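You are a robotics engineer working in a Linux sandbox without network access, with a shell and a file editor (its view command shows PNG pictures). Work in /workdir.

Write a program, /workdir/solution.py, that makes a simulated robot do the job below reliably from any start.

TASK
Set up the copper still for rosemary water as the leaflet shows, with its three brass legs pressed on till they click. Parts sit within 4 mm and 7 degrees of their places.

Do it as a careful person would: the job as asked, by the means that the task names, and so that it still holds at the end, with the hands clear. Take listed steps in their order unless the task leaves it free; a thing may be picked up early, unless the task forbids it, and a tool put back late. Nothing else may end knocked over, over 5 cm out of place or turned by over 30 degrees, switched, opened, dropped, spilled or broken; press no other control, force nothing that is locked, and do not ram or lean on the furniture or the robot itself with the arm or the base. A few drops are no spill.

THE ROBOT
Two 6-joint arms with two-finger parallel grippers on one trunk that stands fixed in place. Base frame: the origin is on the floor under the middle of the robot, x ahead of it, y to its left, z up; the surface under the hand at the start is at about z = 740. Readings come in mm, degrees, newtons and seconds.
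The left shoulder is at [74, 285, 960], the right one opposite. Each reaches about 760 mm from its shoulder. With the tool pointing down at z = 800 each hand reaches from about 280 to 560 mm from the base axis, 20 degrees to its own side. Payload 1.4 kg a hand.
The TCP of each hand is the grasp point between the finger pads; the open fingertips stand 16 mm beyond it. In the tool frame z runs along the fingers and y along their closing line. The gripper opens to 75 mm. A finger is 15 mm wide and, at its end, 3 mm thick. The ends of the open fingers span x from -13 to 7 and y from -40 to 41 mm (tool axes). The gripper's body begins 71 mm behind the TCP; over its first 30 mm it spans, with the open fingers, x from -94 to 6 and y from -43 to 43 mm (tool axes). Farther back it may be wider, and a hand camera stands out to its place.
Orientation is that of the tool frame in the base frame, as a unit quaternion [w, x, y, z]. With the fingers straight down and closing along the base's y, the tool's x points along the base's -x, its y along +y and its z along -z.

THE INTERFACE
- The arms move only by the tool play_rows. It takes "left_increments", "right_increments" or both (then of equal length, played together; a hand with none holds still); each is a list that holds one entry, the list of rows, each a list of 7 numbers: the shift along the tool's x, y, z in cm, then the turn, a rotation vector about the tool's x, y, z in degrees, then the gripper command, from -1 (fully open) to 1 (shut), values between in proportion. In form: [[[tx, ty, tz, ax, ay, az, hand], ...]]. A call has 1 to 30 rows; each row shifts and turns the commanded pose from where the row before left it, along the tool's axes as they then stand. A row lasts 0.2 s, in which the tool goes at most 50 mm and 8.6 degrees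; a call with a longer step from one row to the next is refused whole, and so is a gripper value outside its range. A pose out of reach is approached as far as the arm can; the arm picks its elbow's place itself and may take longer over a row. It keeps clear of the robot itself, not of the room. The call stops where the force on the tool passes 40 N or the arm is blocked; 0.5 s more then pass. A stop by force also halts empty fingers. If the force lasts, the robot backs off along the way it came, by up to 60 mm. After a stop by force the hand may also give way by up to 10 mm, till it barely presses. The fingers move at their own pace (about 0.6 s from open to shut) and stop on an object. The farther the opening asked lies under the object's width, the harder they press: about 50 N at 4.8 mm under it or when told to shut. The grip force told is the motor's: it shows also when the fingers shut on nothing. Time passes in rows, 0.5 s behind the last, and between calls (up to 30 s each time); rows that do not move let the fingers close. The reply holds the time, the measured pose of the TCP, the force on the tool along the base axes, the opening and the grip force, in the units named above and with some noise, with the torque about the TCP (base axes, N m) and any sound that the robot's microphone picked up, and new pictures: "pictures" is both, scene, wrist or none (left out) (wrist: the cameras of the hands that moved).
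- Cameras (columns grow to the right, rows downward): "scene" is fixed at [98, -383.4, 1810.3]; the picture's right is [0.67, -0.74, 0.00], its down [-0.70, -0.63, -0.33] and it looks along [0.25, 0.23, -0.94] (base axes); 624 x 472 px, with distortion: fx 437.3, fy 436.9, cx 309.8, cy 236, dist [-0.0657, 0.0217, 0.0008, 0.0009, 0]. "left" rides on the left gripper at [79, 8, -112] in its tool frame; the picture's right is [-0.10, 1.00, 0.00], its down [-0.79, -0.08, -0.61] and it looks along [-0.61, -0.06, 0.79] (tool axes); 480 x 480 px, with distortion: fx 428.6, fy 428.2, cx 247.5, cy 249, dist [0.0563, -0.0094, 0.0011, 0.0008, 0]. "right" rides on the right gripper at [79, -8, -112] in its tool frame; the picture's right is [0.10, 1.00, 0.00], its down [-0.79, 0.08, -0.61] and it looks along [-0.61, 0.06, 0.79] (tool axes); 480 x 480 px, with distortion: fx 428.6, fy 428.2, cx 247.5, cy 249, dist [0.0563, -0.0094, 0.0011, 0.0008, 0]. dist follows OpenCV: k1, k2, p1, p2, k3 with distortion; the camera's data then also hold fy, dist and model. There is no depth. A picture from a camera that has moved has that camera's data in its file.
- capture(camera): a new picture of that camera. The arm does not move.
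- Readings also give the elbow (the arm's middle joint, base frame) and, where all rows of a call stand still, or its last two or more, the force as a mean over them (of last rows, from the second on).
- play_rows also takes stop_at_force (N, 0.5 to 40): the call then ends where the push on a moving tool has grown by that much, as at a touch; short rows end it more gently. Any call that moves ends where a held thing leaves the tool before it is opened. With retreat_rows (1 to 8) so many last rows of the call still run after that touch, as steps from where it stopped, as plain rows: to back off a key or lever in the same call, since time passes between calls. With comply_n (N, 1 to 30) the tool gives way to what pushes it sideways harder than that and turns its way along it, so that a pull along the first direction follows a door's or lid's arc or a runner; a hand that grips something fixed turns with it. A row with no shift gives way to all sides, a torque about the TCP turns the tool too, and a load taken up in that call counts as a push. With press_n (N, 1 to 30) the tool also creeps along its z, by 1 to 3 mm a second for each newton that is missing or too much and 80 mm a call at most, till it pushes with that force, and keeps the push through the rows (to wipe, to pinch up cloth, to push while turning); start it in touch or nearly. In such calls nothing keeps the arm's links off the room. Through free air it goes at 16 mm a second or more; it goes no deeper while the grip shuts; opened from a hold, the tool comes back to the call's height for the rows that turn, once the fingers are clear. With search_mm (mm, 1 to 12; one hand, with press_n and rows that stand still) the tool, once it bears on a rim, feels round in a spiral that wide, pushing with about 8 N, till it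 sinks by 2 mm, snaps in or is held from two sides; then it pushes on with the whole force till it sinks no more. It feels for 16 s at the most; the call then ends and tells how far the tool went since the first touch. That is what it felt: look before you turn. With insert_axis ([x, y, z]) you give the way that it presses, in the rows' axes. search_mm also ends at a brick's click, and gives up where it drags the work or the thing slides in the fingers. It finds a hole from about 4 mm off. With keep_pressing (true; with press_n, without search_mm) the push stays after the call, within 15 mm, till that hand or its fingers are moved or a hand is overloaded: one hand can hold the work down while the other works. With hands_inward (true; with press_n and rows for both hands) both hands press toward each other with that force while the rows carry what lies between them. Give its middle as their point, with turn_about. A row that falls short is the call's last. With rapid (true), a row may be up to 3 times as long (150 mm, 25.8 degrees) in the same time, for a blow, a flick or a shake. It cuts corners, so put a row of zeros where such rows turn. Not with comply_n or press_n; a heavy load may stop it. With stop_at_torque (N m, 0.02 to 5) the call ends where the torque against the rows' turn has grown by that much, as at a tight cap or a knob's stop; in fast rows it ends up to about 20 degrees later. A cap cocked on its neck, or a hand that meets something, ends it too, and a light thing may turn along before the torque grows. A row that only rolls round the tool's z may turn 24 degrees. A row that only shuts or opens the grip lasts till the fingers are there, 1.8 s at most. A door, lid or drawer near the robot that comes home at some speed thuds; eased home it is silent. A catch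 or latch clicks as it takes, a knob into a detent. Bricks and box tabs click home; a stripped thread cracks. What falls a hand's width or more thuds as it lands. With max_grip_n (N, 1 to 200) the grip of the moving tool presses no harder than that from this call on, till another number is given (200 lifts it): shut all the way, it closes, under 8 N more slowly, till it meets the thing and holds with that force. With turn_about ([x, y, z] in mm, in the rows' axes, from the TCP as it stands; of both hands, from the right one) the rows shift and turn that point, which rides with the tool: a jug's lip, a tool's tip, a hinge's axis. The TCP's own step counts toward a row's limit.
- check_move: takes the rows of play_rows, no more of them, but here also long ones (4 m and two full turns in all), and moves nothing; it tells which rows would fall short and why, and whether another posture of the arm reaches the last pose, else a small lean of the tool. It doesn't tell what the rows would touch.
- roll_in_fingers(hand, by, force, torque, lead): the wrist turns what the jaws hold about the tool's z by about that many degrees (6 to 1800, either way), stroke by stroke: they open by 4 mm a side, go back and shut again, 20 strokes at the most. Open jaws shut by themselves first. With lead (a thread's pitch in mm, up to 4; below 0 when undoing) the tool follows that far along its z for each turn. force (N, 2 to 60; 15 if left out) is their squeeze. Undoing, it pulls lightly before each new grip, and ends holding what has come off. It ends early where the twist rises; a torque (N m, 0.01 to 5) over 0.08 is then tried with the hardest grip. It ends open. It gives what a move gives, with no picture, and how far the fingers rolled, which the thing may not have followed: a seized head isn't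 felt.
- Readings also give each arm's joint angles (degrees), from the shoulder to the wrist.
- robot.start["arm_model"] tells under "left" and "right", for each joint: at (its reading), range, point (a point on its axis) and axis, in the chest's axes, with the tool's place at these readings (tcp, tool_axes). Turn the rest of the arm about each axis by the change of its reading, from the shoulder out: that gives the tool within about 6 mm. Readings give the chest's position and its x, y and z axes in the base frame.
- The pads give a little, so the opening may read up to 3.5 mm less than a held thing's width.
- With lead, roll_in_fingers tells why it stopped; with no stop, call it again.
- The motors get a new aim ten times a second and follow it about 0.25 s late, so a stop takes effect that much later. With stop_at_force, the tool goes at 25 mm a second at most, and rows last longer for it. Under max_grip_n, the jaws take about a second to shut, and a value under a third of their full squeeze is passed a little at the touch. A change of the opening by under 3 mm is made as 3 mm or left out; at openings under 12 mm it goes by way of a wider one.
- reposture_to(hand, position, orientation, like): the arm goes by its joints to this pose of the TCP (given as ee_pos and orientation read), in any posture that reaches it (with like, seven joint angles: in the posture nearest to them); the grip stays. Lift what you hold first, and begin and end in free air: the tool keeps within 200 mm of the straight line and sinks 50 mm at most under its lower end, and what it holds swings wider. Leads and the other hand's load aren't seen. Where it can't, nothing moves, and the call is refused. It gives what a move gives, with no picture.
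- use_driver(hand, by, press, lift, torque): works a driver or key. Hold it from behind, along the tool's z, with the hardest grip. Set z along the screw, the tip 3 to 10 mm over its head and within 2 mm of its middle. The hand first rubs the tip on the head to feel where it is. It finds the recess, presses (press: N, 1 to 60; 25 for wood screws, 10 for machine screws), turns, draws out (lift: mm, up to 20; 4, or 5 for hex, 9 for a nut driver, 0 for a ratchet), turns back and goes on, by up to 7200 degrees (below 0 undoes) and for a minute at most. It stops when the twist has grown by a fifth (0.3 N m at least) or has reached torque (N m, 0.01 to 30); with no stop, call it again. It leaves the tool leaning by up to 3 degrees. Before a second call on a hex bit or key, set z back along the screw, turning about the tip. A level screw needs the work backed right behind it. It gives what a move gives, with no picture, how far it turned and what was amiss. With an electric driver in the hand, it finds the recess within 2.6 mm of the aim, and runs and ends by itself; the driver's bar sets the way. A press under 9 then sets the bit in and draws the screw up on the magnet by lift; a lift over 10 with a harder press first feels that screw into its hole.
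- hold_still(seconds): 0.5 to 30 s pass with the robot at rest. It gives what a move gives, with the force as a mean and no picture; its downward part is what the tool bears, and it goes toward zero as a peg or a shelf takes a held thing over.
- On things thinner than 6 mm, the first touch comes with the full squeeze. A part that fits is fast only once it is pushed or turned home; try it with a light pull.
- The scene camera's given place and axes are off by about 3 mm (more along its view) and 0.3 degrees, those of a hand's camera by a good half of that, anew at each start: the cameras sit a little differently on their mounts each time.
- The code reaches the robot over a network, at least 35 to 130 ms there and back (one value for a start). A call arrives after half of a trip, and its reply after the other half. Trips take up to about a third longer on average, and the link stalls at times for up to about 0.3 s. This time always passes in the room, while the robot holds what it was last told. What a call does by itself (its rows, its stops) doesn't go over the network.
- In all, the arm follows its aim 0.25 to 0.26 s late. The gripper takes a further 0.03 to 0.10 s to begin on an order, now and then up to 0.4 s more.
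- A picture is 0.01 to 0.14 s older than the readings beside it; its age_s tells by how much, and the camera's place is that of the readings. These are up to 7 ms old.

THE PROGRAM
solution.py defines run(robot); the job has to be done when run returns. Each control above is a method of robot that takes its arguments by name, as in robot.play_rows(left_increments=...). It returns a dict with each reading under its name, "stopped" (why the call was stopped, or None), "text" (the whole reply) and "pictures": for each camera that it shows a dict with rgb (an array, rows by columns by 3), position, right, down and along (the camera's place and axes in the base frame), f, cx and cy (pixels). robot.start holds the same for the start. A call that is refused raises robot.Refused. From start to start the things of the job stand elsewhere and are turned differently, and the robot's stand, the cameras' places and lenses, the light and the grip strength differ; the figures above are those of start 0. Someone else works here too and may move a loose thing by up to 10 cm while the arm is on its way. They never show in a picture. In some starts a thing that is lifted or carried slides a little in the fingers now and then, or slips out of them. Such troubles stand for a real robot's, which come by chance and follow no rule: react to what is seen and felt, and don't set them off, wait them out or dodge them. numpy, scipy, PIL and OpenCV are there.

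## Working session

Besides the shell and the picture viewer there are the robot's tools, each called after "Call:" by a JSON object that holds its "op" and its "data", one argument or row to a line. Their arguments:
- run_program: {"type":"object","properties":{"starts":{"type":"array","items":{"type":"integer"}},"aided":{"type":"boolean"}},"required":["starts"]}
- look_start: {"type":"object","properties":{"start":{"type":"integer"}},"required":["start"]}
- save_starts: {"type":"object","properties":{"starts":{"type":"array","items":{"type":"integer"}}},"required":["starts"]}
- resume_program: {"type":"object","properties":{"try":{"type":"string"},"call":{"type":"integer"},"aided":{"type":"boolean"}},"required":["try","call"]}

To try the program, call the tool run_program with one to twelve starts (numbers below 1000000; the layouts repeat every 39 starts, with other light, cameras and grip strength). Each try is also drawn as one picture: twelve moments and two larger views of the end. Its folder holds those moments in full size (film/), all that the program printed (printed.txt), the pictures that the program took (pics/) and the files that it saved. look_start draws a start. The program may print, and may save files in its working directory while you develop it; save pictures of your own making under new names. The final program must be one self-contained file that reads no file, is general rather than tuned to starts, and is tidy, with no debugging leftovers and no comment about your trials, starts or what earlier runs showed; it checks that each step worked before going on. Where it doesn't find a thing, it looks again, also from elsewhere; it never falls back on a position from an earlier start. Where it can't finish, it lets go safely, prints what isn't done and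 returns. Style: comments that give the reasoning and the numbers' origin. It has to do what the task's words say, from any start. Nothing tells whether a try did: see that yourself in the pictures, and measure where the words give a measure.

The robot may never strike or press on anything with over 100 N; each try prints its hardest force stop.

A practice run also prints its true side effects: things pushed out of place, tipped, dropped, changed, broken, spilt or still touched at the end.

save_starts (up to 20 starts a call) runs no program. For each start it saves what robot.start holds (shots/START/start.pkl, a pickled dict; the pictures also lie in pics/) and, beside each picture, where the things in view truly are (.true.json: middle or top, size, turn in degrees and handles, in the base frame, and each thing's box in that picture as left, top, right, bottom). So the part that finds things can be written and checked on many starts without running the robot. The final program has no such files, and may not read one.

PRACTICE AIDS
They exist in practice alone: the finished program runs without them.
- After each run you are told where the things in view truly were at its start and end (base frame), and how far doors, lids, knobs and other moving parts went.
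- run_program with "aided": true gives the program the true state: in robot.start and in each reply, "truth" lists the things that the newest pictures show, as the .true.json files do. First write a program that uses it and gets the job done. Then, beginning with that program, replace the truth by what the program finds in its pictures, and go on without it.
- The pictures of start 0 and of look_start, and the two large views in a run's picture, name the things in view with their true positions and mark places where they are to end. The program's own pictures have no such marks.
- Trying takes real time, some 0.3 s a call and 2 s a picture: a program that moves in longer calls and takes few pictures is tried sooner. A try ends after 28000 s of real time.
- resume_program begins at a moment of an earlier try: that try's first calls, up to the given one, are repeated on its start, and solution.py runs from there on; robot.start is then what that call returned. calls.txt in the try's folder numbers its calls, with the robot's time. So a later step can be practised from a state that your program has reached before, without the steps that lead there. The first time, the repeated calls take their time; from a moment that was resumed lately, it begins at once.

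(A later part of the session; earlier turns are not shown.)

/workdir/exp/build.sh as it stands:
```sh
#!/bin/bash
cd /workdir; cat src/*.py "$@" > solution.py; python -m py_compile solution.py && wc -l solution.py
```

```bash
cd /workdir && cat src/h_plan.py src/i_survey.py
```

```text
# ----------------------------------------------------------------------------------------------
# Choosing hand and grasp. A grasp is a pose of the tool in the part's frame; each is tried at all
# TURNS about the part's axis, where the part is and where it is to go.
# ----------------------------------------------------------------------------------------------
TURNS = pose(about(Z, np.arange(0, 360, 15)))
STANDOFF = 45       # mm back along the fingers, from where a grasp begins and where it ends
PAD = np.array([(x, 0, z) for z in np.arange(-5, 15.1) for x in np.arange(-22, 6.1)
                if np.interp(-z, -FINGER[:, 0], FINGER[:, 1]) <= x])


class Grasp:
    """The pads reach down to the foot of a zone and lie evenly about the part's axis (or its wall)."""

    def __init__(self, kind, zone, pitch, shallow):
        low, top, self.width, self.offset = zone
        self.gape = min(self.width + 16, Arm.OPEN)      # 8 mm off each side: several times the arm's error
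        self.loose = min(self.width + 9, Arm.OPEN)      # where there is less room
        R = about(Y, -pitch) @ DOWN
        pad = PAD @ R.T
        bearing = pad[pad[:, 2] - pad[:, 2].min() <= top - low]
        self.tools = TURNS @ pose(R, (-bearing[:, 0].mean(), self.offset, low - pad[:, 2].min()))
        self.tools = shifted(self.tools, TURNS[:, :3, 0] * -shallow * np.sign(pitch))
        self.fits = np.ones(len(TURNS), bool)           # only the pads may touch the part
        for opening, back in ((self.width + 5, 0), (self.gape, 0), (self.gape, 15), (self.gape, 30)):
            balls = hand_balls(round(opening))
            gaps = distance_to([(kind.shape, np.eye(4))], apply(self.tools @ on(0, 0, -back), balls[:, :3]), 40)
            self.fits &= np.all(gaps - balls[:, 3] > np.where(balls[:, 3] < 12, 1, 4), 1)
        # From a little off upright the hand's camera sees the part and its seat best.
        self.cost = min(abs(pitch - 15), 75) / 50 + 0.7 * (pitch < 0) + 0.7 * kind.grips.index(zone) + shallow / 5
        self.pitch, self.middle = pitch, (low + top) / 2


@functools.lru_cache(maxsize=None)
def grasps(kind):
    every = [Grasp(kind, zone, pitch, shallow) for zone in kind.grips
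             for pitch in range(-130, 151, 10)
             for shallow in ((0, 5) if abs(pitch) >= 45 and kind.lies else (0,))]
    return [grasp for grasp in every if grasp.fits.any()]


class Planner(Cell):
    def effort(self, arm, tools, opening, rise, without):
        """A cost for each tool pose, also standing off and raised by `rise`; infinite where it cannot be."""
        q = arm.solve(np.stack([tools, tools @ on(0, 0, -STANDOFF), shifted(tools, rise * Z)]))
        slack = arm.slack(q).min(0)
        # Near a joint's end, with the elbow straight or with the wrist folded, small corrections fail.
        cost = (np.maximum(20 - slack, 0) / 10 + np.maximum(55 - q[..., 2].min(0), 0) / 15
                + (abs(q[0, :, 4] - 90) / 50) ** 2 + abs(q[0, :, 5]) / 150)
        cost[(slack < 5) | ~(q[..., 2].min(0) > 24)] = np.inf
        floor = self.scene([t for t in self.things if t is not self.board])
        rest = [piece for piece in self.fixed((self.board, *without)) if piece[0] is not TABLE_SHAPE]
        for pieces, weight, keys in ((floor, 1.5, q[:1]), (rest, 6, q)):
            for key in keys:
                rows = np.flatnonzero(np.isfinite(cost))
                if len(rows):
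                    gaps = self.clearance(arm, key[rows], pieces, opening, reach=15)
                    cost[rows] += np.where(gaps > 0.7, weight / len(keys) / np.maximum(gaps, 0.1), np.inf)
        return cost

    def efforts(self, arm, thing, T, rise):
        """The cost of each grasp at each turn, were the thing at T."""
        every = grasps(thing.kind)
        openings = np.array([grasp.loose for grasp in every])
        tools, cost = np.array([grasp.tools for grasp in every]), np.full((len(every), len(TURNS)), np.inf)
        for opening in set(openings):
            rows = np.array([grasp.fits for grasp in every]) & (openings == opening)[:, None]
            cost[rows] = self.effort(arm, T @ tools[rows], opening, rise, (thing,))
        return cost + np.array([grasp.cost for grasp in every])[:, None] / 2

    def floor_at(self, point):
        for thing, top in ((self.plinth, BOARD_TOP + 20), (self.board, BOARD_TOP)):
            if np.all(abs(apply(inv(thing.pose), point)[:2]) < thing.shape.high[:2]):
                return top
        return TABLE_TOP

    def spots(self, thing):
        """Poses on free parts of the board where a thing can be put down, to be grasped anew."""
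        kind = thing.kind
        points = apply(self.board.pose, np.stack(grid(np.arange(-120, 121, 20), np.arange(-360, 361, 20), [30]), 1))
        room = distance_to(self.scene((thing, self.board))[:-1], points, 90) - kind.shape.radius
        room = np.minimum(room, distance_to([(HOLDERS, self.board.pose)], points - 15 * Z, 90) - kind.shape.radius)
        turns = [np.eye(3)] * kind.stands + [about(Z, yaw) @ about(X, tilt) for tilt in kind.lies[:1]
                                             for yaw in range(0, 360, 45)]
        for _ in range(6):
            best = points[room.argmax()]
            if room.max() < 12:
                break
            room[norm(points - best) < 110] = 0
            for R in turns:
                yield pose(R, np.r_[(best - R @ kind.shape.centre)[:2], BOARD_TOP - kind.lowest(R)])

    def plan(self, thing, seat, rise, shunned=()):
        """The first leg of the cheapest way to the seat: cost, arm, grasp, turn, and the pose to bring it to."""
        alike = len(TURNS) // thing.kind.folds if thing.kind.folds else 1
        every, places, tables = grasps(thing.kind), [thing.pose, seat], []
        for more in ((), self.spots(thing)):
            places += more
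            for i in range(len(tables), len(places)):
                tables.append([self.efforts(arm, thing, places[i], rise if i == 1 else 30) for arm in self.arms])
                for arm, grasp in shunned if i == 0 else ():
                    near = [other.width == grasp.width and abs(other.pitch - grasp.pitch) < 15 for other in every]
                    tables[0][self.arms.index(arm)][near] += 1
            # By place, arm, grasp and class of turns: turns between which the part looks alike count as one.
            costs = np.array(tables).reshape(len(places), 2, len(tables[0][0]), -1, alike).min(3)
            legs = np.array([(start + costs).min((1, 2, 3)) for start in costs]) + 3
            totals, before = dijkstra(np.where(np.isfinite(legs), legs, 0), indices=0, return_predecessors=True)
            if totals[1] < 8:
                break
        if before[1] < 0:
            raise NoWay(f"no hand can bring the {thing.kind.name} to its place")
        goal = 1
        while before[goal]:
            goal = before[goal]
        a, g, c = np.unravel_index((costs[0] + costs[goal]).argmin(), costs[0].shape)
        turn, end = (c + alike * tables[i][a][g, c::alike].argmin() for i in (0, goal))
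        spot = None if goal == 1 else places[goal] @ TURNS[end] @ inv(TURNS[turn])
        return totals[1], self.arms[a], every[g], turn, spot


# ----------------------------------------------------------------------------------------------
# Finding things: the plinth, then by it the arms' errors, then the board, then the parts.
# ----------------------------------------------------------------------------------------------
def overlapping(a, b):
    """Whether two (kind, pose) would be the same object."""
    centres = [apply(T, kind.shape.centre) for kind, T in (a, b)]
    return norm((centres[0] - centres[1])[:2]) < 0.6 * (a[0].shape.high[1] + b[0].shape.high[1]) + 4


class Surveyor(Planner):
    def view(self, arm, target, wish=lambda sight, q: 0):
        """Look down at a point from high enough to pass over whatever is not known yet."""
        self.park(self.other(arm))
        choices = self.viewpoint(arm, target, (290, 340, 400, 470), (40, 50, 60, 70, 80), lambda sight, q: (
            wish(sight, q) + 3 * (1 - sight[:, 2]) + abs(q[:, 5]) / 100), (self.plinth,))
        if not self.visit(arm, choices):
            return []
        picture = arm.picture()
        if self.plinth:
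            self.look(arm, self.plinth, picture=picture)
        return [View(picture, arm.camera.pose, self.fixed() * bool(self.board) + self.other(arm).body())]

    def find_plinth(self):
        """It stands level on the board, which fixes the room's height and upright for the filter."""
        plinth = self.add(PLINTH, np.eye(4), np.zeros(6))
        self.things.remove(plinth)
        for (x, y), arm in itertools.product(((480, -40), (400, -120), (560, 60), (560, -160), (400, 120)), self.arms):
            for view in self.view(arm, np.array([x, y, BOARD_TOP])):
                view.include([(TABLE_SHAPE, on(300, 0, BOARD_TOP))])
                for _, T in sorted(view.guesses(PLINTH, lambda point: BOARD_TOP), key=lambda guess: -guess[0])[:6]:
                    plinth.reset(None, T, [20, 20, 0.3, 0.1, 0.1, 5])
                    sighting = self.sight(arm, view.picture, plinth)
                    if sighting.quality > 0.62 and len(sighting.outline) > 250:
                        self.accept(arm, plinth, sighting)
                        self.things.append(plinth)
                        return plinth
        raise Trouble("the plinth is not to be seen")

    def calibrate(self, arm):
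        """Six sightings of the plinth, from postures as unlike as may be, pin the arm's errors down."""
        self.park(self.other(arm))
        postures, views, missed = [arm.joints], [], 0
        for _ in range(16):
            choices = self.viewpoint(
                arm, self.plinth.middle, (290, 350, 420), (35, 50, 65, 80), spins=(-35, 0, 35), without=(self.plinth,),
                wish=lambda sight, q: -norm((q[:, None] - postures) * [1.5, 1, 1, 1, 1, 0.7]).min(1) / 25 * bool(views))
            if not self.visit(arm, choices):
                break
            postures.append(arm.joints)
            picture = arm.picture()
            sighting = self.sight(arm, picture, self.plinth)
            if sighting.quality > 0.6 and sighting.surprise < 50:
                self.accept(arm, self.plinth, sighting)
                views, missed = views + [View(picture, arm.camera.pose, self.other(arm).body())], 0
            elif (missed := missed + 1) % 3 == 0:       # an earlier fit was wrong, or the plinth was moved
                self.belief.cov[arm.slots, arm.slots] += Arm.SPREADS.ravel() ** 2
                self.plinth.doubt([30, 30, 0, 0, 0, 5])
                views = []
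            if len(views) == 6:
                return views[2:]
        raise Trouble(f"the {arm.side} hand's camera does not make out the plinth")

    def find_board(self, views):
        """The rectangle of the board's size that holds the most of its colour; it lies square to the robot."""
        for arm, sign in zip(self.arms[::-1], (-1, 1)):
            for ahead in (-130, 20):
                views += self.view(arm, self.plinth.middle + [ahead, 380 * sign, 0])
        x, y = np.arange(100, 800, 4), np.arange(-700, 700, 4)
        points = np.stack(grid(x, y, [BOARD_TOP]), 1)
        votes, counts = np.zeros((2, len(points)))
        for view in views:
            at = apply(inv(view.camera), points)
            uv = view.picture.project(at)
            seen = view.picture.clear(uv) & (at[:, 2] > 50) & (norm(at) < 700)
            mat, table = (view.picture.likeness(np.full(len(uv), material), uv) for material in (MAT, TABLE))
            votes, counts = votes + seen * (mat - table), counts + seen
        size = (BOARD.shape.high[1::-1] / 2).round().astype(int) + 1
        total = cv2.blur((votes / np.maximum(counts, 1)).reshape(len(x), len(y)), tuple(size), borderType=0)
        T = pose(p=points[total.argmax()] - 8 * Z)
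        self.board = self.add(BOARD, T, [0.5, 0.5, 0.1, 0.02, 0.02, 0.1])
        cov = np.diag([8, 8, 0.3, 0.1, 0.1, 1.5]) ** 2
        self.board.local = agree(views, BOARD, T, [(PLINTH.shape, self.plinth.pose), (TABLE_SHAPE, T)], cov)[1]
        for view in views:
            view.include(self.fixed())
        return views

    def cover(self, views, near, reach, aside):
        """More views, until they show all of the table within `reach` of a point."""
        cells = apply(self.board.pose, np.stack(grid(np.arange(-190, 290, 24), np.arange(-528, 529, 24), [35]), 1))
        cells = cells[(distance_to(self.fixed(), cells, 10) > 5) & (norm((cells - near)[:, :2]) < reach)]
        more = []
        while True:
            for view in views + more:
                cells = cells[~view.shows(cells)]
            if not len(cells):
                return more
            arm = self.arms[not np.any(cells[:, 1] > 0)]
            own = cells[(cells[:, 1] > 0) == (arm.side == "left")]
            crowd = norm(own[:, None] - own) < 110
            target = own[crowd[crowd.sum(1).argmax()]].mean(0)
            target = own[norm(own - target).argmin()]
            toward = direction(heading(arm.parent.pose[:3, 3] - target) + aside, 55)
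            more += self.view(arm, target, lambda sight, q: angle(sight, toward) / 15 * bool(aside))
            cells = cells[norm(cells - target) > 40]

    def identify(self, kinds, views):
        """Add the things of these kinds that the views show, after one more look at each from another side."""
        def choose(finds, least):
            chosen, wanted = [], list(kinds)
            for quality, kind, T in sorted(finds, key=lambda find: -find[0]):
                taken = chosen + [(t.kind, t.pose) for t in self.things if t.kind.grips]
                if quality > least and kind in wanted and not any(overlapping((kind, T), other) for other in taken):
                    chosen.append((kind, T))
                    wanted.remove(kind)
            return chosen

        finds = [(quality, kind, T) for kind in dict.fromkeys(kinds) for quality, T in search(views, kind, self.floor_at)]
        likely = choose(finds, 0.3)
        for kind, T in sorted(likely, key=lambda find: find[1][1, 3]):
            target, others = apply(T, kind.shape.centre), [(k.shape, U) for k, U in likely if U is not T]
            known = [unit(view.camera[:3, 3] - target) for view in views if view.shows(target[None])[0]] or [Z]
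            views += self.view(self.arms[bool(target[1] < 0)], target, lambda sight, q: (
                2 * np.isfinite(trace([(shape, shifted(U, -target)) for shape, U in others], sight)[0])
                - np.minimum(angle(sight[:, None], np.array(known)).min(1), 40) / 12))
        finds = [(kind, *agree(views[::-1], kind, T, [(k.shape, U) for k, U in likely if not overlapping((kind, T), (k, U))]))
                 for quality, kind, T in finds if quality > 0.25]
        for kind, T in choose([(quality, kind, T) for kind, quality, T in finds], 0.38):
            self.add(kind, T, np.zeros(6)).doubt([2, 2, 1.5, 3, 3, kind.folds], pose(p=kind.shape.centre))
            kinds.remove(kind)
            for view in views:
                view.include([(kind.shape, T)])

    def locate(self, kinds, near, views=()):
        """Search for things: round a point, then all over the table, then again from either side."""
        for arm in self.arms:
            self.park(arm)
        views, self.keep_out = list(views), [(UNSEEN, np.eye(4))]
        try:
            for reach, aside in ((140, 0), (2000, 0), (2000, 50), (2000, -50))[len(kinds) > 2:]:
                if kinds:
                    views += self.cover([] if aside else views, near, reach, aside)
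                    self.identify(kinds, views)
        finally:
            self.keep_out = []

    def survey(self):
        self.keep_out = [(UNSEEN, np.eye(4))]
        self.plinth = self.find_plinth()
        views = self.find_board([view for arm in self.arms for view in self.calibrate(arm)])
        self.locate([step.kind for step in STEPS], self.plinth.middle, views)
```

```bash
cd /workdir && cat src/j_build.py; cat exp/dev.py
```

```text
# ----------------------------------------------------------------------------------------------
# The job
# ----------------------------------------------------------------------------------------------
class Lost(Trouble):
    def __init__(self, thing):
        super().__init__(f"the {thing.kind.name} is not where it was")
        self.thing = thing


class Builder(Surveyor):
    def __init__(self, robot):
        super().__init__(robot)
        self.placed = {}

    def bearers(self, step):
        """What is worth sighting to know a seat: the plinth, then what rests on it."""
        return list(dict.fromkeys([self.plinth] + [self.placed[name] for name, _, _ in step.mates]))

    def seat(self, step):
        """The upright pose that brings the part's points nearest to their mates."""
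        there = np.array([apply(self.placed[name].pose, point) for name, point, _ in step.mates])
        own = np.array([point for _, _, point in step.mates], float)
        a, b = ((points - points.mean(0)) @ [1, 1j, 0] for points in (own, there))
        R = about(Z, np.angle(np.vdot(a, b), deg=True))
        return pose(R, there.mean(0) - R @ own.mean(0))

    def off_seat(self, thing, step):
        """How far (mm) a thing is beside and above its seat, and how far (degrees) it is tilted."""
        shift = thing.pose[:3, 3] - self.seat(step)[:3, 3]
        return norm(shift[:2]), shift[2], angle(thing.pose[:3, 2], Z)

    def fetch(self, arm, thing, grasp, turn, rise):
        def tool(back=0):
            return thing.pose @ grasp.tools[turn] @ on(0, 0, -back)

        def see():
            if self.look(arm, thing).get(thing) is False:
                raise Lost(thing)

        # A first look from well away: someone may have moved it, or put something else in the way.
        self.park(self.other(arm))
        ready, planned = arm.solve(tool(STANDOFF)), thing.middle
        self.visit(arm, self.viewpoint(arm, thing.middle, (240, 290), (35, 50, 65, 80), without=(thing,),
                                       wish=lambda sight, q: norm(q - ready) / 25))
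        loose = [t for t in self.things if t.kind.grips and t not in self.placed.values()
                 and norm(t.middle - thing.middle) < 150]
        for other, found in self.look(arm, self.plinth, *loose).items():
            if not found and other is not self.plinth:
                raise Lost(other)
        if not np.isfinite(self.effort(arm, tool()[None], grasp.loose, 30, (thing,))[0]):
            raise Trouble(f"the {thing.kind.name} lies otherwise than it seemed")
        arm.grip(self.widest(arm, arm.solve(np.stack([tool(), tool(20), tool(STANDOFF)])), grasp, (thing,)))
        self.travel(arm, arm.solve(tool(STANDOFF)))
        see()
        # Joints that hardly turn on the way in stay a little off; a new approach allows for that.
        lead = np.zeros(3)
        for attempt in range(4):
            arm.glide(shifted(tool(25), lead))
            arm.glide(shifted(tool(), lead), 4)
            see()
            miss = tool()[:3, 3] - arm.pose[:3, 3]
            if norm(miss) < 1.5 + 0.5 * attempt:
                break
            lead += 0.7 * miss
        arm.grip(0, thing.kind.squeeze)
        if not -4.5 < arm.width - grasp.width < 3:
            width = arm.width
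            arm.grip(grasp.loose)
            arm.glide(arm.pose @ on(0, 0, -STANDOFF))
            raise Trouble(f"the fingers shut to {width:.0f} mm on the {thing.kind.name}")
        self.take(arm, thing, grasp, turn)
        arm.glide(shifted(arm.pose, rise * Z), 4)
        self.check_hold(arm)
        self.look(arm, thing)

    def take(self, arm, thing, grasp, turn):
        """The pads have centred what they hold between them, and set its axis along their faces."""
        middle = apply(TURNS[turn], [0, grasp.offset, grasp.middle])
        local = inv(arm.pose) @ thing.pose
        R = swing(local[:3, 2], local[:3, 2] * [1, 0, 1]) @ local[:3, :3]
        local = pose(R, apply(local, middle) * [1, 0, 1] - R @ middle)
        thing.reset(arm, local, [1.2, 0.7, 1.2, 2, 3, 2], pose(R.T, middle))
        arm.held, arm.grasp = thing, grasp

    def check_hold(self, arm):
        if arm.width < 2.5:
            raise Trouble(f"the {arm.held.kind.name} slipped out")
        arm.held.doubt([0.5, 0.5, 0.8, 1, 1, 0.3 * arm.held.kind.folds], pose(p=arm.grasp.middle * Z))

    def release(self, arm, bearers):
        thing, away = arm.held, arm.pose @ on(0, 0, -STANDOFF)
        arm.grip(self.widest(arm, np.array([arm.joints, arm.solve(away)]), arm.grasp, (thing,)))
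        arm.held = None
        thing.attach(bearers[-1])
        thing.doubt([1, 1, 1, 2, 2, thing.kind.folds / 2])
        arm.glide(arm.pose @ on(0, 0, -STANDOFF), 4)
        found = self.look(arm, *[t for t in bearers if t is not self.board], thing).get(thing)
        arm.grip(min(Arm.OPEN, arm.opening + 10))
        return found

    def set_down(self, arm, spot):
        thing = arm.held
        self.travel(arm, arm.solve(shifted(spot, 30 * Z) @ inv(thing.local)))
        self.check_hold(arm)
        self.look(arm, thing)
        arm.glide(shifted(spot, -2 * Z) @ inv(thing.local), 3, False)
        if self.release(arm, [self.board]) is False:
            raise Lost(thing)

    def assist(self, arm, step, target, sides):
        """Bring the other hand's camera to see a fit from low down, and from a side not seen from yet."""
        helper, things = self.other(arm), (arm.held, *self.bearers(step))
        helper.grip(Arm.OPEN)
        choices = self.viewpoint(helper, target, (200, 250, 310, 380), (12, 22, 34, 48), without=things, wish=lambda sight, q: (
            2 * np.sum((sight[:, :2] @ np.array(sides).T) ** 2, 1) + 2 * sight[:, 2]))
        if self.visit(helper, choices):
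            sides.append(unit((helper.camera.pose[:3, 3] - target)[:2]))
            return True
        return False

    def insert(self, arm, step):
        thing, helper, bearers = arm.held, self.other(arm), self.bearers(step)
        turns = TURNS[::len(TURNS) // thing.kind.folds if thing.kind.folds else 1]
        costs = self.effort(arm, self.seat(step) @ turns @ inv(thing.local), arm.grasp.loose, step.rise, (thing,))
        if not np.isfinite(costs.min()):
            raise NoWay(f"the {step.name} cannot be seated as it is held")

        def at(height, lead=0):
            return shifted(self.seat(step) @ turns[costs.argmin()], height * Z + lead)

        def watch():
            self.check_hold(arm)
            for eye in (arm, helper)[:1 + helped]:
                self.look(eye, *bearers, thing)

        helped = False
        self.travel(arm, arm.solve(at(step.rise) @ inv(thing.local)))
        watch()
        target = at(step.rise - 12)[:3, 3]
        sides = [unit((arm.camera.pose[:3, 3] - target)[:2])]
        self.keep_out = arm.body(arm.solve(at(0) @ inv(thing.local)))
        try:
            for _ in range(2):
                if self.assist(arm, step, target, sides):
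                    helped = True
                    self.look(helper, *bearers, thing)
        finally:
            self.keep_out = []

        hover, lead = step.depth + 3, np.zeros(3)
        for attempt in range(5):
            for rehearsal in range(4):
                if arm.fit(arm.joints, at(hover), UPRIGHT)[1] > 0.6:
                    arm.plumb(at(step.rise), UPRIGHT, 5)
                    arm.trim(at(hover))
                arm.plumb(at(hover + 15), UPRIGHT, 5)
                # A joint that would hardly turn on the way down would only jerk: it stays too.
                turning = abs(arm.fit(arm.joints, at(0), UPRIGHT)[0] - arm.joints)[UPRIGHT]
                free = [j for j, change in zip(UPRIGHT, turning) if change > 0.8 or change > turning.min()]
                arm.plumb(at(hover, lead), free)
                miss = (at(hover) - thing.pose)[:3, 3] * [1, 1, 0]
                outward = direction(heading(at(0)[:3, 3] - arm.parent.pose[:3, 3]))
                lead += 0.8 * outward * (outward @ miss)
                watch()
                trace_("hover", step.name, miss, outward @ miss, arm.fit(arm.joints, at(hover), UPRIGHT)[1], self.off_seat(thing, step), free)
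                if arm.fit(arm.joints, at(hover), UPRIGHT)[1] < 0.7 + 0.15 * rehearsal and abs(outward @ miss) < 1.5:
                    break
            arm.plumb(at(hover + 15), free, 5)
            # First only into the mouth: should it stand on the rim, the push stays light.
            for height in sorted({max(step.depth - 8, -2), -2}, reverse=True):
                said = arm.plumb(at(height, lead), free)
                trace_("down", height, (thing.pose - at(0))[:3, 3], self.off_seat(thing, step), arm.force)
                if self.off_seat(thing, step)[1] > max(height, 0) + 3.5:
                    break
            watch()
            _, height, tilt = self.off_seat(thing, step)
            trace_("seen", (thing.pose - at(0))[:3, 3], self.off_seat(thing, step))
            if step.clicks and height < step.depth - 3:
                if "click" in said or self.press(arm, step):
                    return
            elif height < 2.5 and tilt < 5:
                return
            arm.plumb(at(step.rise), UPRIGHT, 5)
            watch()
        raise Trouble(f"the {step.name} does not go in")

    def press(self, arm, step):
        """Push a leg home, harder by stages; such fits take 6 to 30 N."""
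        for force in range(6, 37, 3):
            said = arm.push(-force * Z)
            trace_("press", force, (arm.held.pose - self.seat(step))[:3, 3], self.off_seat(arm.held, step), arm.force, said[-150:] * ("click" in said))
            if "click" in said:
                break
        arm.push(np.zeros(3))
        return "click" in said

    def perform(self, step, shunned):
        """One leg of a part's way to its seat."""
        loose = [t for t in self.things if t.kind is step.kind and t not in self.placed.values()]
        arm = next((arm for arm in self.arms if arm.held), None)
        if arm is None:
            if not loose:
                self.locate([step.kind], self.plinth.middle)
                raise Trouble(f"the {step.name} was missing")
            plans = []
            for thing in loose:
                with contextlib.suppress(NoWay):
                    plans.append((*self.plan(thing, self.seat(step), step.rise, shunned), thing))
            if not plans:
                raise NoWay(f"no hand can bring the {step.name} to its place")
            _, arm, grasp, turn, spot, thing = min(plans, key=lambda plan: plan[0])
            shunned.append((arm, grasp))
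            trace_("plan", step.name, _, arm.side, grasp.pitch, grasp.width, turn, spot is not None, thing.middle)
            self.fetch(arm, thing, grasp, turn, step.rise if self.off_seat(thing, step)[0] < 30 else 30)
            if spot is not None:
                return self.set_down(arm, spot)
        thing = arm.held
        self.insert(arm, step)
        found = self.release(arm, self.bearers(step))
        beside, height, tilt = self.off_seat(thing, step)
        trace_("released", step.name, found, (beside, height, tilt))
        if found is False or beside > 3 or abs(height) > 2.5 or tilt > 5:
            raise Trouble(f"the {step.name} does not sit right")
        self.placed[step.name] = thing

    def recover(self, trouble):
        lost = [trouble.thing] if isinstance(trouble, Lost) else []
        for arm in self.arms:
            if arm.held and arm.width < 2.5:
                lost.append(arm.held)
                arm.held.attach(self.board)
                arm.held = None
                arm.grip(20)
        for thing in lost:
            self.things.remove(thing)
        if lost:
            self.locate([thing.kind for thing in lost], lost[0].middle)

    def build(self):
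        self.survey()
        self.placed["plinth"] = self.plinth
        for step in STEPS:
            shunned = []
            for _ in range(8):
                try:
                    self.perform(step, shunned)
                except Trouble as trouble:
                    trace_("TROUBLE", trouble)
                    self.recover(trouble)
                if step.name in self.placed:
                    break
            else:
                raise Trouble(f"the {step.name} is not in place")
        for arm in self.arms:
            self.park(arm)
import pickle,sys,json,glob,time,os
for f in sorted(glob.glob('/workdir/src/*.py')): exec(compile(open(f).read(),f,'exec'))
np.set_printoptions(precision=2,suppress=True,linewidth=200)
exec(open('/workdir/exp/devlib.py').read())
exec(open('/workdir/exp/snap.py').read())
```

```bash
cd /workdir && cat exp/snap.py exp/devlib.py | head -80; exp/build.sh exp/hook.py
```

```text
def load(run):
    run=run if run.startswith('/') else '/workdir/runs/'+run
    L=pickle.load(open(run+'/log.pkl','rb'))
    fs=sorted([f[:-4] for f in glob.glob(run+'/pics/*.png') if 'scene' not in f and '/000_' not in f],key=lambda f:int(f.split('/')[-1].split('_')[0]))
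    fs=fs[len(fs)-len(L['snaps']):] if len(fs)>len(L['snaps']) else fs
    for s,f in zip(L['snaps'],fs):
        assert f.endswith(s['side']),(f,s['side'])
        s['file']=f;s['run']=run
    return L
def picture(s):
    f=s['file'];d=json.load(open(f+'.json'));d['rgb']=cv2.imread(f+'.png')[:,:,::-1]
    return Picture(d,s['mount'],round(s['width']))
def raw(s): return cv2.imread(s['file']+'.png')
def overlay(s,scale=1,dots=True,crop=None,size=480,gamma=0.75,label=True):
    im=raw(s);im=(255*(im/255)**gamma).astype(np.uint8)
    x0,y0,w=crop if crop else (0,0,480);k=size/w
    M=np.array([[k,0,(0.5-x0)*k-0.5],[0,k,(0.5-y0)*k-0.5]]);im=cv2.warpAffine(im,M,(size,size),flags=cv2.INTER_CUBIC)
    if dots:
        for g in s['sights']:
            for u,f in zip(g['uv'],g['found']):
                cv2.circle(im,tuple(int(v) for v in (M@[*u,1])*16),int(16*0.7),(0,255,0) if f>0.3 else (255,0,255),-1,cv2.LINE_AA,4)
    im=np.ascontiguousarray(im[::-1,::-1])
    if label: cv2.putText(im,f"{s['n']}{s['side'][0]} "+' '.join('%s%.0f'%(g['name'][:4],100*g['q']) for g in s['sights'])[:int(size/9)],(3,13),0,0.42,(255,255,255),1,cv2.LINE_AA)
    return im
def around(s,name=None,margin=1.15):
    g=[g for g in s['sights'] if name in (None,g['name'])]
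    if not g: return None
    uv=np.concatenate([x['uv'] for x in g[:1]]);c=(uv.min(0)+uv.max(0))/2;w=max(np.ptp(uv,axis=0).max()*margin+16,60)
    return (c[0]-w/2,c[1]-w/2,w)
import pickle,time,sys
np.set_printoptions(precision=2,suppress=True,linewidth=200)
def reading(r,h): return pose(Rotation.from_quat(r[h+'_orientation'],scalar_first=True).as_matrix(),r[h+'_ee_pos'])
def draw(pic,sights,scale=2,gain=1.0):
    im=cv2.resize((255*np.clip(pic.rgb*gain*np.where(pic.free,1,0.6)[...,None]/255,0,1)**0.8).astype(np.uint8)[:,:,::-1],None,fx=scale,fy=scale,interpolation=cv2.INTER_CUBIC)
    for F in sights:
        if F is None or not len(F.outline): continue
        uv=pic.project(apply(F.pose,F.outline.local))
        for u,w in zip(uv,getattr(F,'found',np.zeros(len(uv))) if F.quality else np.zeros(len(uv))):
            cv2.circle(im,tuple(int(v) for v in ((u+0.5)*scale-0.5)*16),int(16*0.7),(0,255,0) if w>0.3 else (255,0,255),-1,cv2.LINE_AA,4)
    return np.ascontiguousarray(im[::-1,::-1])
def montage(ims,cols,path='/workdir/v/o.png'):
    ims=list(ims)
    while len(ims)%cols: ims.append(ims[0]*0)
    cv2.imwrite(path,np.vstack([np.hstack(ims[i:i+cols]) for i in range(0,len(ims),cols)]))
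NAMES={'still plinth':'plinth','copper boiler':'boiler','red seal':'seal','copper column':'column','herb basket':'herb basket','copper dome':'dome','blue bottle':'bottle','drip cone':'drip cone','cooler cradle':'cradle','copper cooler':'cooler','copper coil':'coil','arched pipe':'pipe','dial thermometer':'thermometer','brass leg':'leg','still kit board':'board'}
KINDS={k.name:k for k in list(globals().values()) if isinstance(k,Kind)}
class Replay:
    """a robot that gives back logged replies"""
    class Refused(Exception): pass
    def __init__(s,start): s.start=start;s.next=start
    def reposture_to(s,**k): return s.next
    def capture(s,**k): return s.next
2002 solution.py
```

Call:
{"op": "run_program", "data": {
  "starts": [15],
  "aided": true
}}

```text
start 15: the program ran to its end; ended at 3398 s after 1758 calls; force stops 0; side effects: none; picture: runs/014_start15/film.png
truly, at the start (base frame, mm): still plinth middle [493.0, -40.0, 764.0], turned -90.0 degrees; copper boiler middle [553.0, 182.0, 783.0], turned -90.0 degrees; red seal middle [438.0, 185.0, 753.0], turned -90.0 degrees; copper column middle [574.0, 353.0, 779.0], turned -179.0 degrees; herb basket middle [346.0, 192.0, 780.0], turned -90.0 degrees; red seal middle [393.0, 290.0, 753.0], turned 164.0 degrees; copper dome middle [490.0, 315.0, 779.0], turned 164.0 degrees; blue bottle middle [323.0, -221.0, 775.0], turned -180.0 degrees; drip cone middle [334.0, -468.0, 756.0], turned -66.0 degrees; cooler cradle middle [589.0, -277.0, 756.0], turned -92.0 degrees; copper cooler middle [616.0, -426.0, 778.0], turned 158.0 degrees; copper coil middle [541.0, -470.0, 787.0], turned 176.0 degrees; arched pipe middle [353.0, -40.0, 785.0], turned -90.0 degrees; dial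 thermometer middle [484.0, -403.0, 763.0], turned 156.0 degrees; brass leg middle [433.0, -230.0, 798.0], turned -90.0 degrees; brass leg middle [433.0, -276.0, 798.0], turned -90.0 degrees
truly, at the end (base frame, mm): still plinth middle [493.0, -40.0, 764.0], turned -90.0 degrees; copper boiler middle [494.0, 27.0, 803.0], turned -107.0 degrees; red seal middle [438.0, 185.0, 753.0], turned -90.0 degrees; copper column middle [574.0, 353.0, 779.0], turned -179.0 degrees; herb basket middle [346.0, 192.0, 780.0], turned -90.0 degrees; red seal middle [494.0, 27.0, 835.0], turned 156.0 degrees; copper dome middle [490.0, 315.0, 779.0], turned 164.0 degrees; blue bottle middle [493.0, -106.0, 795.0], turned -177.0 degrees; drip cone middle [492.0, -106.0, 827.0], turned -3.0 degrees; cooler cradle middle [589.0, -277.0, 756.0], turned -92.0 degrees; copper cooler middle [616.0, -426.0, 778.0], turned 157.0 degrees; copper coil middle [541.0, -470.0, 787.0], turned 176.0 degrees; arched pipe middle [353.0, -40.0, 785.0], turned -90.0 degrees; brass leg middle [433.0, -230.0, 798.0], turned -90.0 degrees; brass leg middle [433.0, -276.0, 798.0], turned -90.0 degrees; brass leg middle [433.0, -322.0, 798.0], turned -90.0 degrees
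[297] drip cone the drip cone does not sit right
[303] drip cone the drip cone is not where it was
[728] drip cone the drip cone was missing
[926] drip cone the drip cone was missing
[1131] drip cone the drip cone was missing
[1334] drip cone the drip cone was missing
[1558] drip cone the drip cone was missing
[1758] drip cone the drip cone was missing
FAILED drip cone Trouble('the drip cone is not in place')
```

```bash
cd /workdir; awk -F'[][ ]' '$2<310' runs/014_start15/log.txt | cut -c1-220 | grep -v "see . plinth" | head -150
```

```text
[129 299] SURVEY cpu 82 18 plint [ 3.3 33.6 -0.4] T0/0; board at [471.  -4. 753.] T0; coole [31.5 41.7 -0.8] T1/0; drip  [35.3 21.2 -0.5] T1/0; cradl [19.9 46.6 -0.9] T0/0; bottl [16.8 19.2 -1.2] T0/0; leg [ 21.  -17.8  
[129 299] plan boiler 4.16 left 20 50 23 False [538.36 219.34 781.28]
[131 312]   see l boiler q 0.65 f 0.93 n 308 chi 0 [ 0.9  0.8  0.9  0.1  0.4 -0. ]
[134 315]   see l boiler q 0.67 f 0.93 n 320 chi 5 [ 0.1 -1.3 -0.4 -0.2  0.  -0.2]
[137 319]   see l boiler q 0.64 f 0.92 n 304 chi 3 [ 0.3  0.5  0.6  0.  -0.1  0. ]
[140 324]   see l boiler q 0.63 f 0.92 n 300 chi 0 [ 0.   0.   0.2  0.  -0.   0. ]
[143 329]   see l boiler q 0.62 f 0.90 n 281 chi 1 [-0.1 -0.5 -0.7  0.2 -0.1  0.2]
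[146 334]   see l boiler q 0.71 f 0.96 n 285 chi 0 [-0.2  0.   0.1 -0.   0.1 -0.2]
[149 339]   see r boiler q 0.73 f 0.98 n 241 chi 1 [ 0.3  0.2 -0.2 -0.  -0.1  0. ]
[152 342]   see r boiler q 0.73 f 0.98 n 236 chi 1 [ 0.2  0.1 -0.  -0.  -0.  -0. ]
[158 350]   see l boiler q 0.71 f 0.95 n 285 chi 0 [-0.2  0.   0.1 -0.   0.2 -0.2]
[159 351]   see r boiler q 0.75 f 0.98 n 252 chi 3 [-0.2  0.2  0.5 -0.2 -0.1 -0.1]
[159 351] hover boiler [ 6.34 -3.3   0.  ] 7.15 0.3 [7.51 7.08 1.27] [1, 2, 3]
[162 355]   see l boiler q 0.68 f 0.97 n 285 chi 0 [ 0.2  0.  -0.2  0.1  0.  -0.1]
[163 356]   see r boiler q 0.77 f 0.99 n 159 chi 1 [-0.1  0.1  0.   0.  -0.   0. ]
[163 356] hover boiler [ 1.35 -0.49  0.  ] 1.43 0.25 [1.68 4.52 1.19] [1, 2, 3]
[165 360] down -1 [ 0.32 -0.3   0.08] [0.44 0.08 1.14] [ 2.1 -1.9  6.8]
[166 362] down -2 [-0.08 -0.15 -0.8 ] [ 0.17 -0.8   1.06] [-6.2  3.1  2.8]
[167 362]   see l boiler q 0.70 f 0.97 n 291 chi 1 [ 0.8 -0.3 -0.2 -0.2 -0.6 -0. ]
[168 363]   see r boiler q 0.81 f 0.99 n 135 chi 4 [-0.2  0.2  0.6  0.  -0.2  0. ]
[168 363] seen [ 0.8  -0.7   0.29] [1.06 0.29 0.21]
[171 368]   see l boiler q 0.73 f 0.95 n 331 chi 0 [-0.2  0.1  0.3  0.1  0.1 -0.2]
[172 370] released boiler True [0.94 0.39 0.3 ]
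[172 370] plan bottle 4.12 right 10 18 2 False [ 339.81 -201.81  773.82]
[176 379]   see r bottle q 0.76 f 0.99 n 197 chi 1 [ 2.3  1.   1.1 -0.   0.3  0.1]
[176 379]   see r leg q 0.83 f 0.96 n 134 chi 0 [ 0.3  1.2  0.5 -0.   0.3  0. ]
[179 382]   see r bottle q 0.78 f 1.00 n 227 chi 0 [-0.2  0.2  0.2  0.1  0.   0. ]
[182 386]   see r bottle q 0.72 f 0.99 n 217 chi 1 [ 0.2  0.   0.4  0.  -0.  -0. ]
[185 391]   see r bottle q 0.73 f 0.99 n 223 chi 0 [-0.  -0.   0.2  0.   0.  -0. ]
[188 396]   see r bottle q 0.71 f 0.99 n 217 chi 0 [ 0.2 -0.2  0.1 -0.  -0.  -0. ]
[191 401]   see r bottle q 0.72 f 0.99 n 221 chi 0 [ 0.1 -0.1  0.1 -0.  -0.  -0. ]
[194 406]   see r bottle q 0.79 f 0.99 n 166 chi 0 [ 0.3  0.4  0.1  0.2 -0.2  0. ]
[197 411]   see r bottle q 0.77 f 0.99 n 165 chi 1 [ 0.3  0.4 -0.5 -0.2  0.   0. ]
[201 418]   see l bottle q 0.77 f 0.98 n 126 chi 0 [ 0.3  0.1 -0.2  0.1 -0.   0. ]
[204 421]   see l bottle q 0.76 f 0.98 n 126 chi 2 [-0.1 -0.2  0.1  0.   0.1 -0. ]
[210 428]   see r bottle q 0.73 f 1.00 n 166 chi 0 [ 0.1 -0.1  0.  -0.2 -0.3 -0. ]
[211 429]   see l bottle q 0.73 f 0.99 n 142 chi 2 [-0.1 -0.1  0.5  0.   0.   0. ]
[211 429] hover bottle [-0.89 -0.04 -0.  ] -0.79 0.16 [ 0.63 10.99  0.43] [1, 2, 3]
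[213 433] down -1 [ 0.19 -0.31  0.31] [0.36 0.31 0.3 ] [0.6 0.3 3.1]
[214 434] down -2 [ 0.34 -0.22 -0.12] [ 0.4  -0.12  0.18] [-1.1 -0.6  4.5]
[215 435]   see r bottle q 0.69 f 0.99 n 136 chi 1 [-0.7 -0.5  0.1 -0.2  0.6 -0. ]
[216 435]   see l bottle q 0.69 f 1.00 n 94 chi 2 [-0.1 -0.1 -0.3 -0.4  0.5  0. ]
[216 435] seen [-0.64 -0.69 -0.39] [ 0.94 -0.39  1.21]
[219 440]   see r bottle q 0.79 f 1.00 n 199 chi 5 [ 0.9  0.7  2.   0.3 -0.4 -0. ]
[220 442] released bottle True [ 0.2  -1.03  0.61]
[220 442] plan lower seal 4.56 left 20 8 0 False [369.65 314.93 753.18]
[224 451]   see l dome q 0.71 f 0.96 n 197 chi 1 [ 0.9 -0.7  1.4 -0.4  0.6 -0.1]
[224 451]   see l seal q 0.56 f 0.84 n 311 chi 1 [ 0.5 -1.6  0.1 -0.7  0.5 -0. ]
[224 451]   see l seal q 0.58 f 0.81 n 111 chi 0 [ 0.9 -0.6  0.5  0.3 -0.2 -0. ]
[224 451]   see l herb basket q 0.53 f 0.85 n 176 chi 1 [ 0.6 -1.2  0.5 -0.   0.2  0. ]
[227 455]   see l seal q 0.58 f 0.88 n 328 chi 1 [-0.2  0.2 -0.3  0.2 -0.   0. ]
[230 459]   see l seal q 0.57 f 0.86 n 295 chi 2 [-0.3 -0.3 -0.3  0.1  0.1 -0. ]
[233 464]   see l seal q 0.59 f 0.85 n 249 chi 8 [ 4.2 -0.2  1.5 -0.6  0.3  2.9]
[236 470]   see l boiler q 0.76 f 0.95 n 227 chi 1 [ 0.1 -0.2 -0.4  0.   0.1 -0. ]
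[236 470]   see l seal q 0.62 f 0.90 n 250 chi 0 [ 0.3 -0.1 -0.3 -0.   0.1  0. ]
[239 476]   see r boiler q 0.79 f 0.97 n 295 chi 1 [-0.1  0.2  0.3 -0.  -0.1 -0. ]
[239 476]   see r seal q 0.45 f 0.62 n 192 chi 3 [ 0.6 -0.3 -0.5 -0.4  0.   0.1]
[242 479]   see r boiler q 0.79 f 0.97 n 283 chi 0 [ 0.1  0.1 -0.  -0.  -0.  -0.1]
[242 479]   see r seal q 0.48 f 0.64 n 196 chi 1 [ 0.1 -0.   0.  -0.1  0.  -0. ]
[245 482]   see l boiler q 0.76 f 0.96 n 173 chi 0 [ 0.1 -0.  -0.  -0.   0.  -0. ]
[245 482]   see l seal q 0.65 f 0.91 n 249 chi 0 [-0.1 -0.   0.  -0.   0.1 -0. ]
[246 483]   see r boiler q 0.75 f 0.97 n 181 chi 0 [ 0.   0.1 -0.  -0.  -0.  -0. ]
[246 483]   see r seal q 0.53 f 0.67 n 197 chi 1 [-0.1  0.  -0.1 -0.2 -0.   0. ]
[246 483] hover lower seal [ 0.19 -0.09  0.  ] 0.21 0.4 [ 0.76 10.19  0.75] [1, 2, 3]
[248 487] down 0 [ 0.37 -0.59 -0.05] [ 0.7  -0.05  0.73] [ 0.2 -1.2  3. ]
[249 488] down -2 [ 0.44 -0.76 -0.33] [ 0.88 -0.33  0.75] [ 2.5 -0.2  4.9]
[250 489]   see l boiler q 0.73 f 0.97 n 185 chi 0 [ 0.1  0.  -0.  -0.  -0.  -0.3]
[250 489]   see l seal q 0.75 f 0.92 n 221 chi 0 [-0.1  0.1  0.2  0.1  0.1 -0.1]
[251 490]   see r boiler q 0.69 f 0.97 n 159 chi 0 [ 0.   0.1 -0.   0.  -0.  -0. ]
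[251 490]   see r seal q 0.46 f 0.60 n 193 chi 1 [-0.1  0.1  0.1 -0.2 -0.1 -0. ]
[251 490] seen [ 0.26 -0.64  0.07] [0.69 0.07 0.9 ]
[254 496]   see l boiler q 0.71 f 0.93 n 173 chi 0 [0.  0.1 0.1 0.  0.  0. ]
[254 496]   see l seal q 0.73 f 0.94 n 298 chi 0 [-0.2  0.1  0.2  0.8  0.2 -0.1]
[255 497] released lower seal True [0.4  0.36 0.27]
[255 497] plan drip cone 4.13 right 10 32 2 False [ 369.35 -446.82  755.52]
[259 507]   see r drip cone q 0.74 f 0.92 n 146 chi 1 [ 0.9  1.4  1.  -1.  -0.2  0.1]
[262 510]   see r drip cone q 0.77 f 0.93 n 176 chi 0 [ 0.1  0.1 -0.1 -0.1  0.1  0. ]
[265 515]   see r drip cone q 0.69 f 0.91 n 188 chi 0 [-0.2 -0.1 -0.1 -0.1  0.1 -0. ]
[268 520]   see r drip cone q 0.62 f 0.92 n 127 chi 0 [ 0.3 -0.1  0.3 -0.6 -0.3 -0. ]
[271 527]   see r bottle q 0.79 f 1.00 n 204 chi 0 [-0.  -0.1  0.3  0.2 -0.2 -0. ]
[271 527]   see r drip cone q 0.20 f 0.30 n 127 chi 0 [-0.1 -0.3  0.1 -0.4  0.  -0. ]
[271 527]   see r drip cone q 0.20 f 0.31 n 125 chi 0 [-0.3 -0.5  0.2 -0.4  0.1 -0. ]
[274 533]   see l bottle q 0.72 f 0.99 n 136 chi 3 [-0.5 -0.5  0.8 -0.  -0.  -0. ]
[274 533]   see l drip cone q 0.30 f 0.44 n 95 chi 0 [ 0.3  0.3  0.1  0.6 -0.2  0. ]
[274 533]   see l drip cone q 0.31 f 0.45 n 101 chi 0 [ 0.9 -0.4  0.   1.  -0.3  0. ]
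[277 536]   see l bottle q 0.71 f 1.00 n 144 chi 0 [-0.1 -0.1 -0.1 -0.1  0.1 -0. ]
[277 536]   see l drip cone q 0.29 f 0.44 n 94 chi 1 [ 0.2  0.7 -0.   0.8  0.5  0. ]
[277 536]   see l drip cone q 0.28 f 0.44 n 71 chi 0 [ 1.7 -0.8 -0.3  1.8  0.7  0. ]
[280 540]   see r bottle q 0.75 f 0.99 n 180 chi 1 [ 0.1 -0.1  0.1  0.  -0.  -0. ]
[280 540]   see r drip cone q 0.20 f 0.30 n 127 chi 0 [-0.1 -0.3  0.  -0.3  0.  -0. ]
[280 540]   see r drip cone q 0.20 f 0.30 n 126 chi 0 [-0.2 -0.3  0.1 -0.3  0.  -0. ]
[281 541]   see l bottle q 0.69 f 1.00 n 139 chi 1 [ 0.  -0.  -0.1 -0.   0.   0. ]
[281 541]   see l drip cone q 0.18 f 0.30 n 93 chi 0 [ 0.1  0.1 -0.1 -0.4 -0.3  0. ]
[281 541]   see l drip cone q 0.21 f 0.32 n 93 chi 1 [ 1.4 -1.3 -1.4  4.2  3.8 -0. ]
[281 541] hover drip cone [-1.53 -1.36 -0.  ] -2.0 0.99 [ 2.12 14.12  0.37] [1, 2, 3]
[287 549]   see r bottle q 0.77 f 1.00 n 167 chi 1 [ 0.  -0.1  0.1 -0.  -0.  -0. ]
[287 549]   see r drip cone q 0.21 f 0.30 n 125 chi 0 [-0.  -0.3  0.  -0.3 -0.  -0. ]
[287 549]   see r drip cone q 0.21 f 0.30 n 125 chi 0 [-0.1 -0.3  0.1 -0.3 -0.  -0. ]
[288 550]   see l bottle q 0.69 f 0.99 n 130 chi 0 [ 0.  0. -0. -0. -0. -0.]
[288 550]   see l drip cone q 0.22 f 0.34 n 89 chi 0 [ 0.2  0.2  0.1 -0.  -0.1 -0. ]
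[288 550]   see l drip cone q 0.25 f 0.36 n 84 chi 2 [ 2.2 -2.3 -1.1  5.5  3.4  0. ]
[288 550] hover drip cone [0.8  0.39 0.  ] 0.89 0.43 [ 1.22 10.97  0.22] [1, 2, 3]
[290 554] down 3 [0.66 0.64 4.51] [0.92 4.51 0.51] [-0.1  0.5  0.7]
[291 555] down -2 [-0.42  0.06 -0.07] [ 0.43 -0.07  0.38] [-0.1 -0.5  4.1]
[292 556]   see r bottle q 0.76 f 1.00 n 136 chi 1 [0.  0.  0.1 0.  0.  0. ]
[292 556]   see r drip cone q 0.21 f 0.30 n 114 chi 0 [-0.3 -0.3  0.2 -0.4  0.2 -0. ]
[292 556]   see r drip cone q 0.21 f 0.30 n 114 chi 0 [-0.4 -0.4  0.3 -0.4  0.3 -0. ]
[293 557]   see l bottle q 0.68 f 1.00 n 119 chi 1 [ 0.   0.  -0.1 -0.   0.  -0. ]
[293 557]   see l drip cone q 0.25 f 0.39 n 63 chi 0 [ 0.2 -0.3  0.1 -0.9 -0.1  0. ]
[293 557]   see l drip cone q 0.25 f 0.38 n 61 chi 0 [ 0.   0.3  0.4 -1.2 -0.9  0. ]
[293 557] seen [-0.63  0.44 -0.09] [ 0.77 -0.09  0.36]
[296 562]   see r bottle q 0.76 f 1.00 n 108 chi 0 [ 0.  -0.   0.1  0.   0.  -0. ]
[296 562]   see r drip cone q 0.24 f 0.34 n 165 chi 1 [0.4 0.1 1.4 0.1 0.4 0. ]
[296 562]   see r drip cone q 0.25 f 0.34 n 166 chi 0 [0.3 0.  1.6 0.1 0.5 0. ]
[297 564] released drip cone False [ 1.33 -0.96  0.23]
[297 564] TROUBLE the drip cone does not sit right
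[297 564] plan drip cone 4.32 right 30 32 2 False [499.   -73.15 825.74]
[300 570]   see r drip cone q 0.35 f 0.54 n 128 chi 1 [ 0.8  0.4 -0.2 -0.9  1.9  0. ]
[300 570]   see r drip cone q 0.36 f 0.54 n 126 chi 1 [ 2.2  1.4 -1.3 -0.8  1.9  0. ]
[303 574]   see r drip cone q 0.21 f 0.38 n 155 chi 1 [-0.6 -0.5  0.  -0.1 -0.1  0. ]
[303 574]   see r drip cone q 0.21 f 0.39 n 154 chi 0 [-0.6 -0.7  0.2 -0.4 -0.4 -0. ]
[303 574] TROUBLE the drip cone is not where it was
  File "solution.py", line 1999, in run
    try: C.build()
         ~~~~~~~^^
  File "solution.py", line 1928, in build
    raise Trouble(f"the {step.name} is not in place")
```

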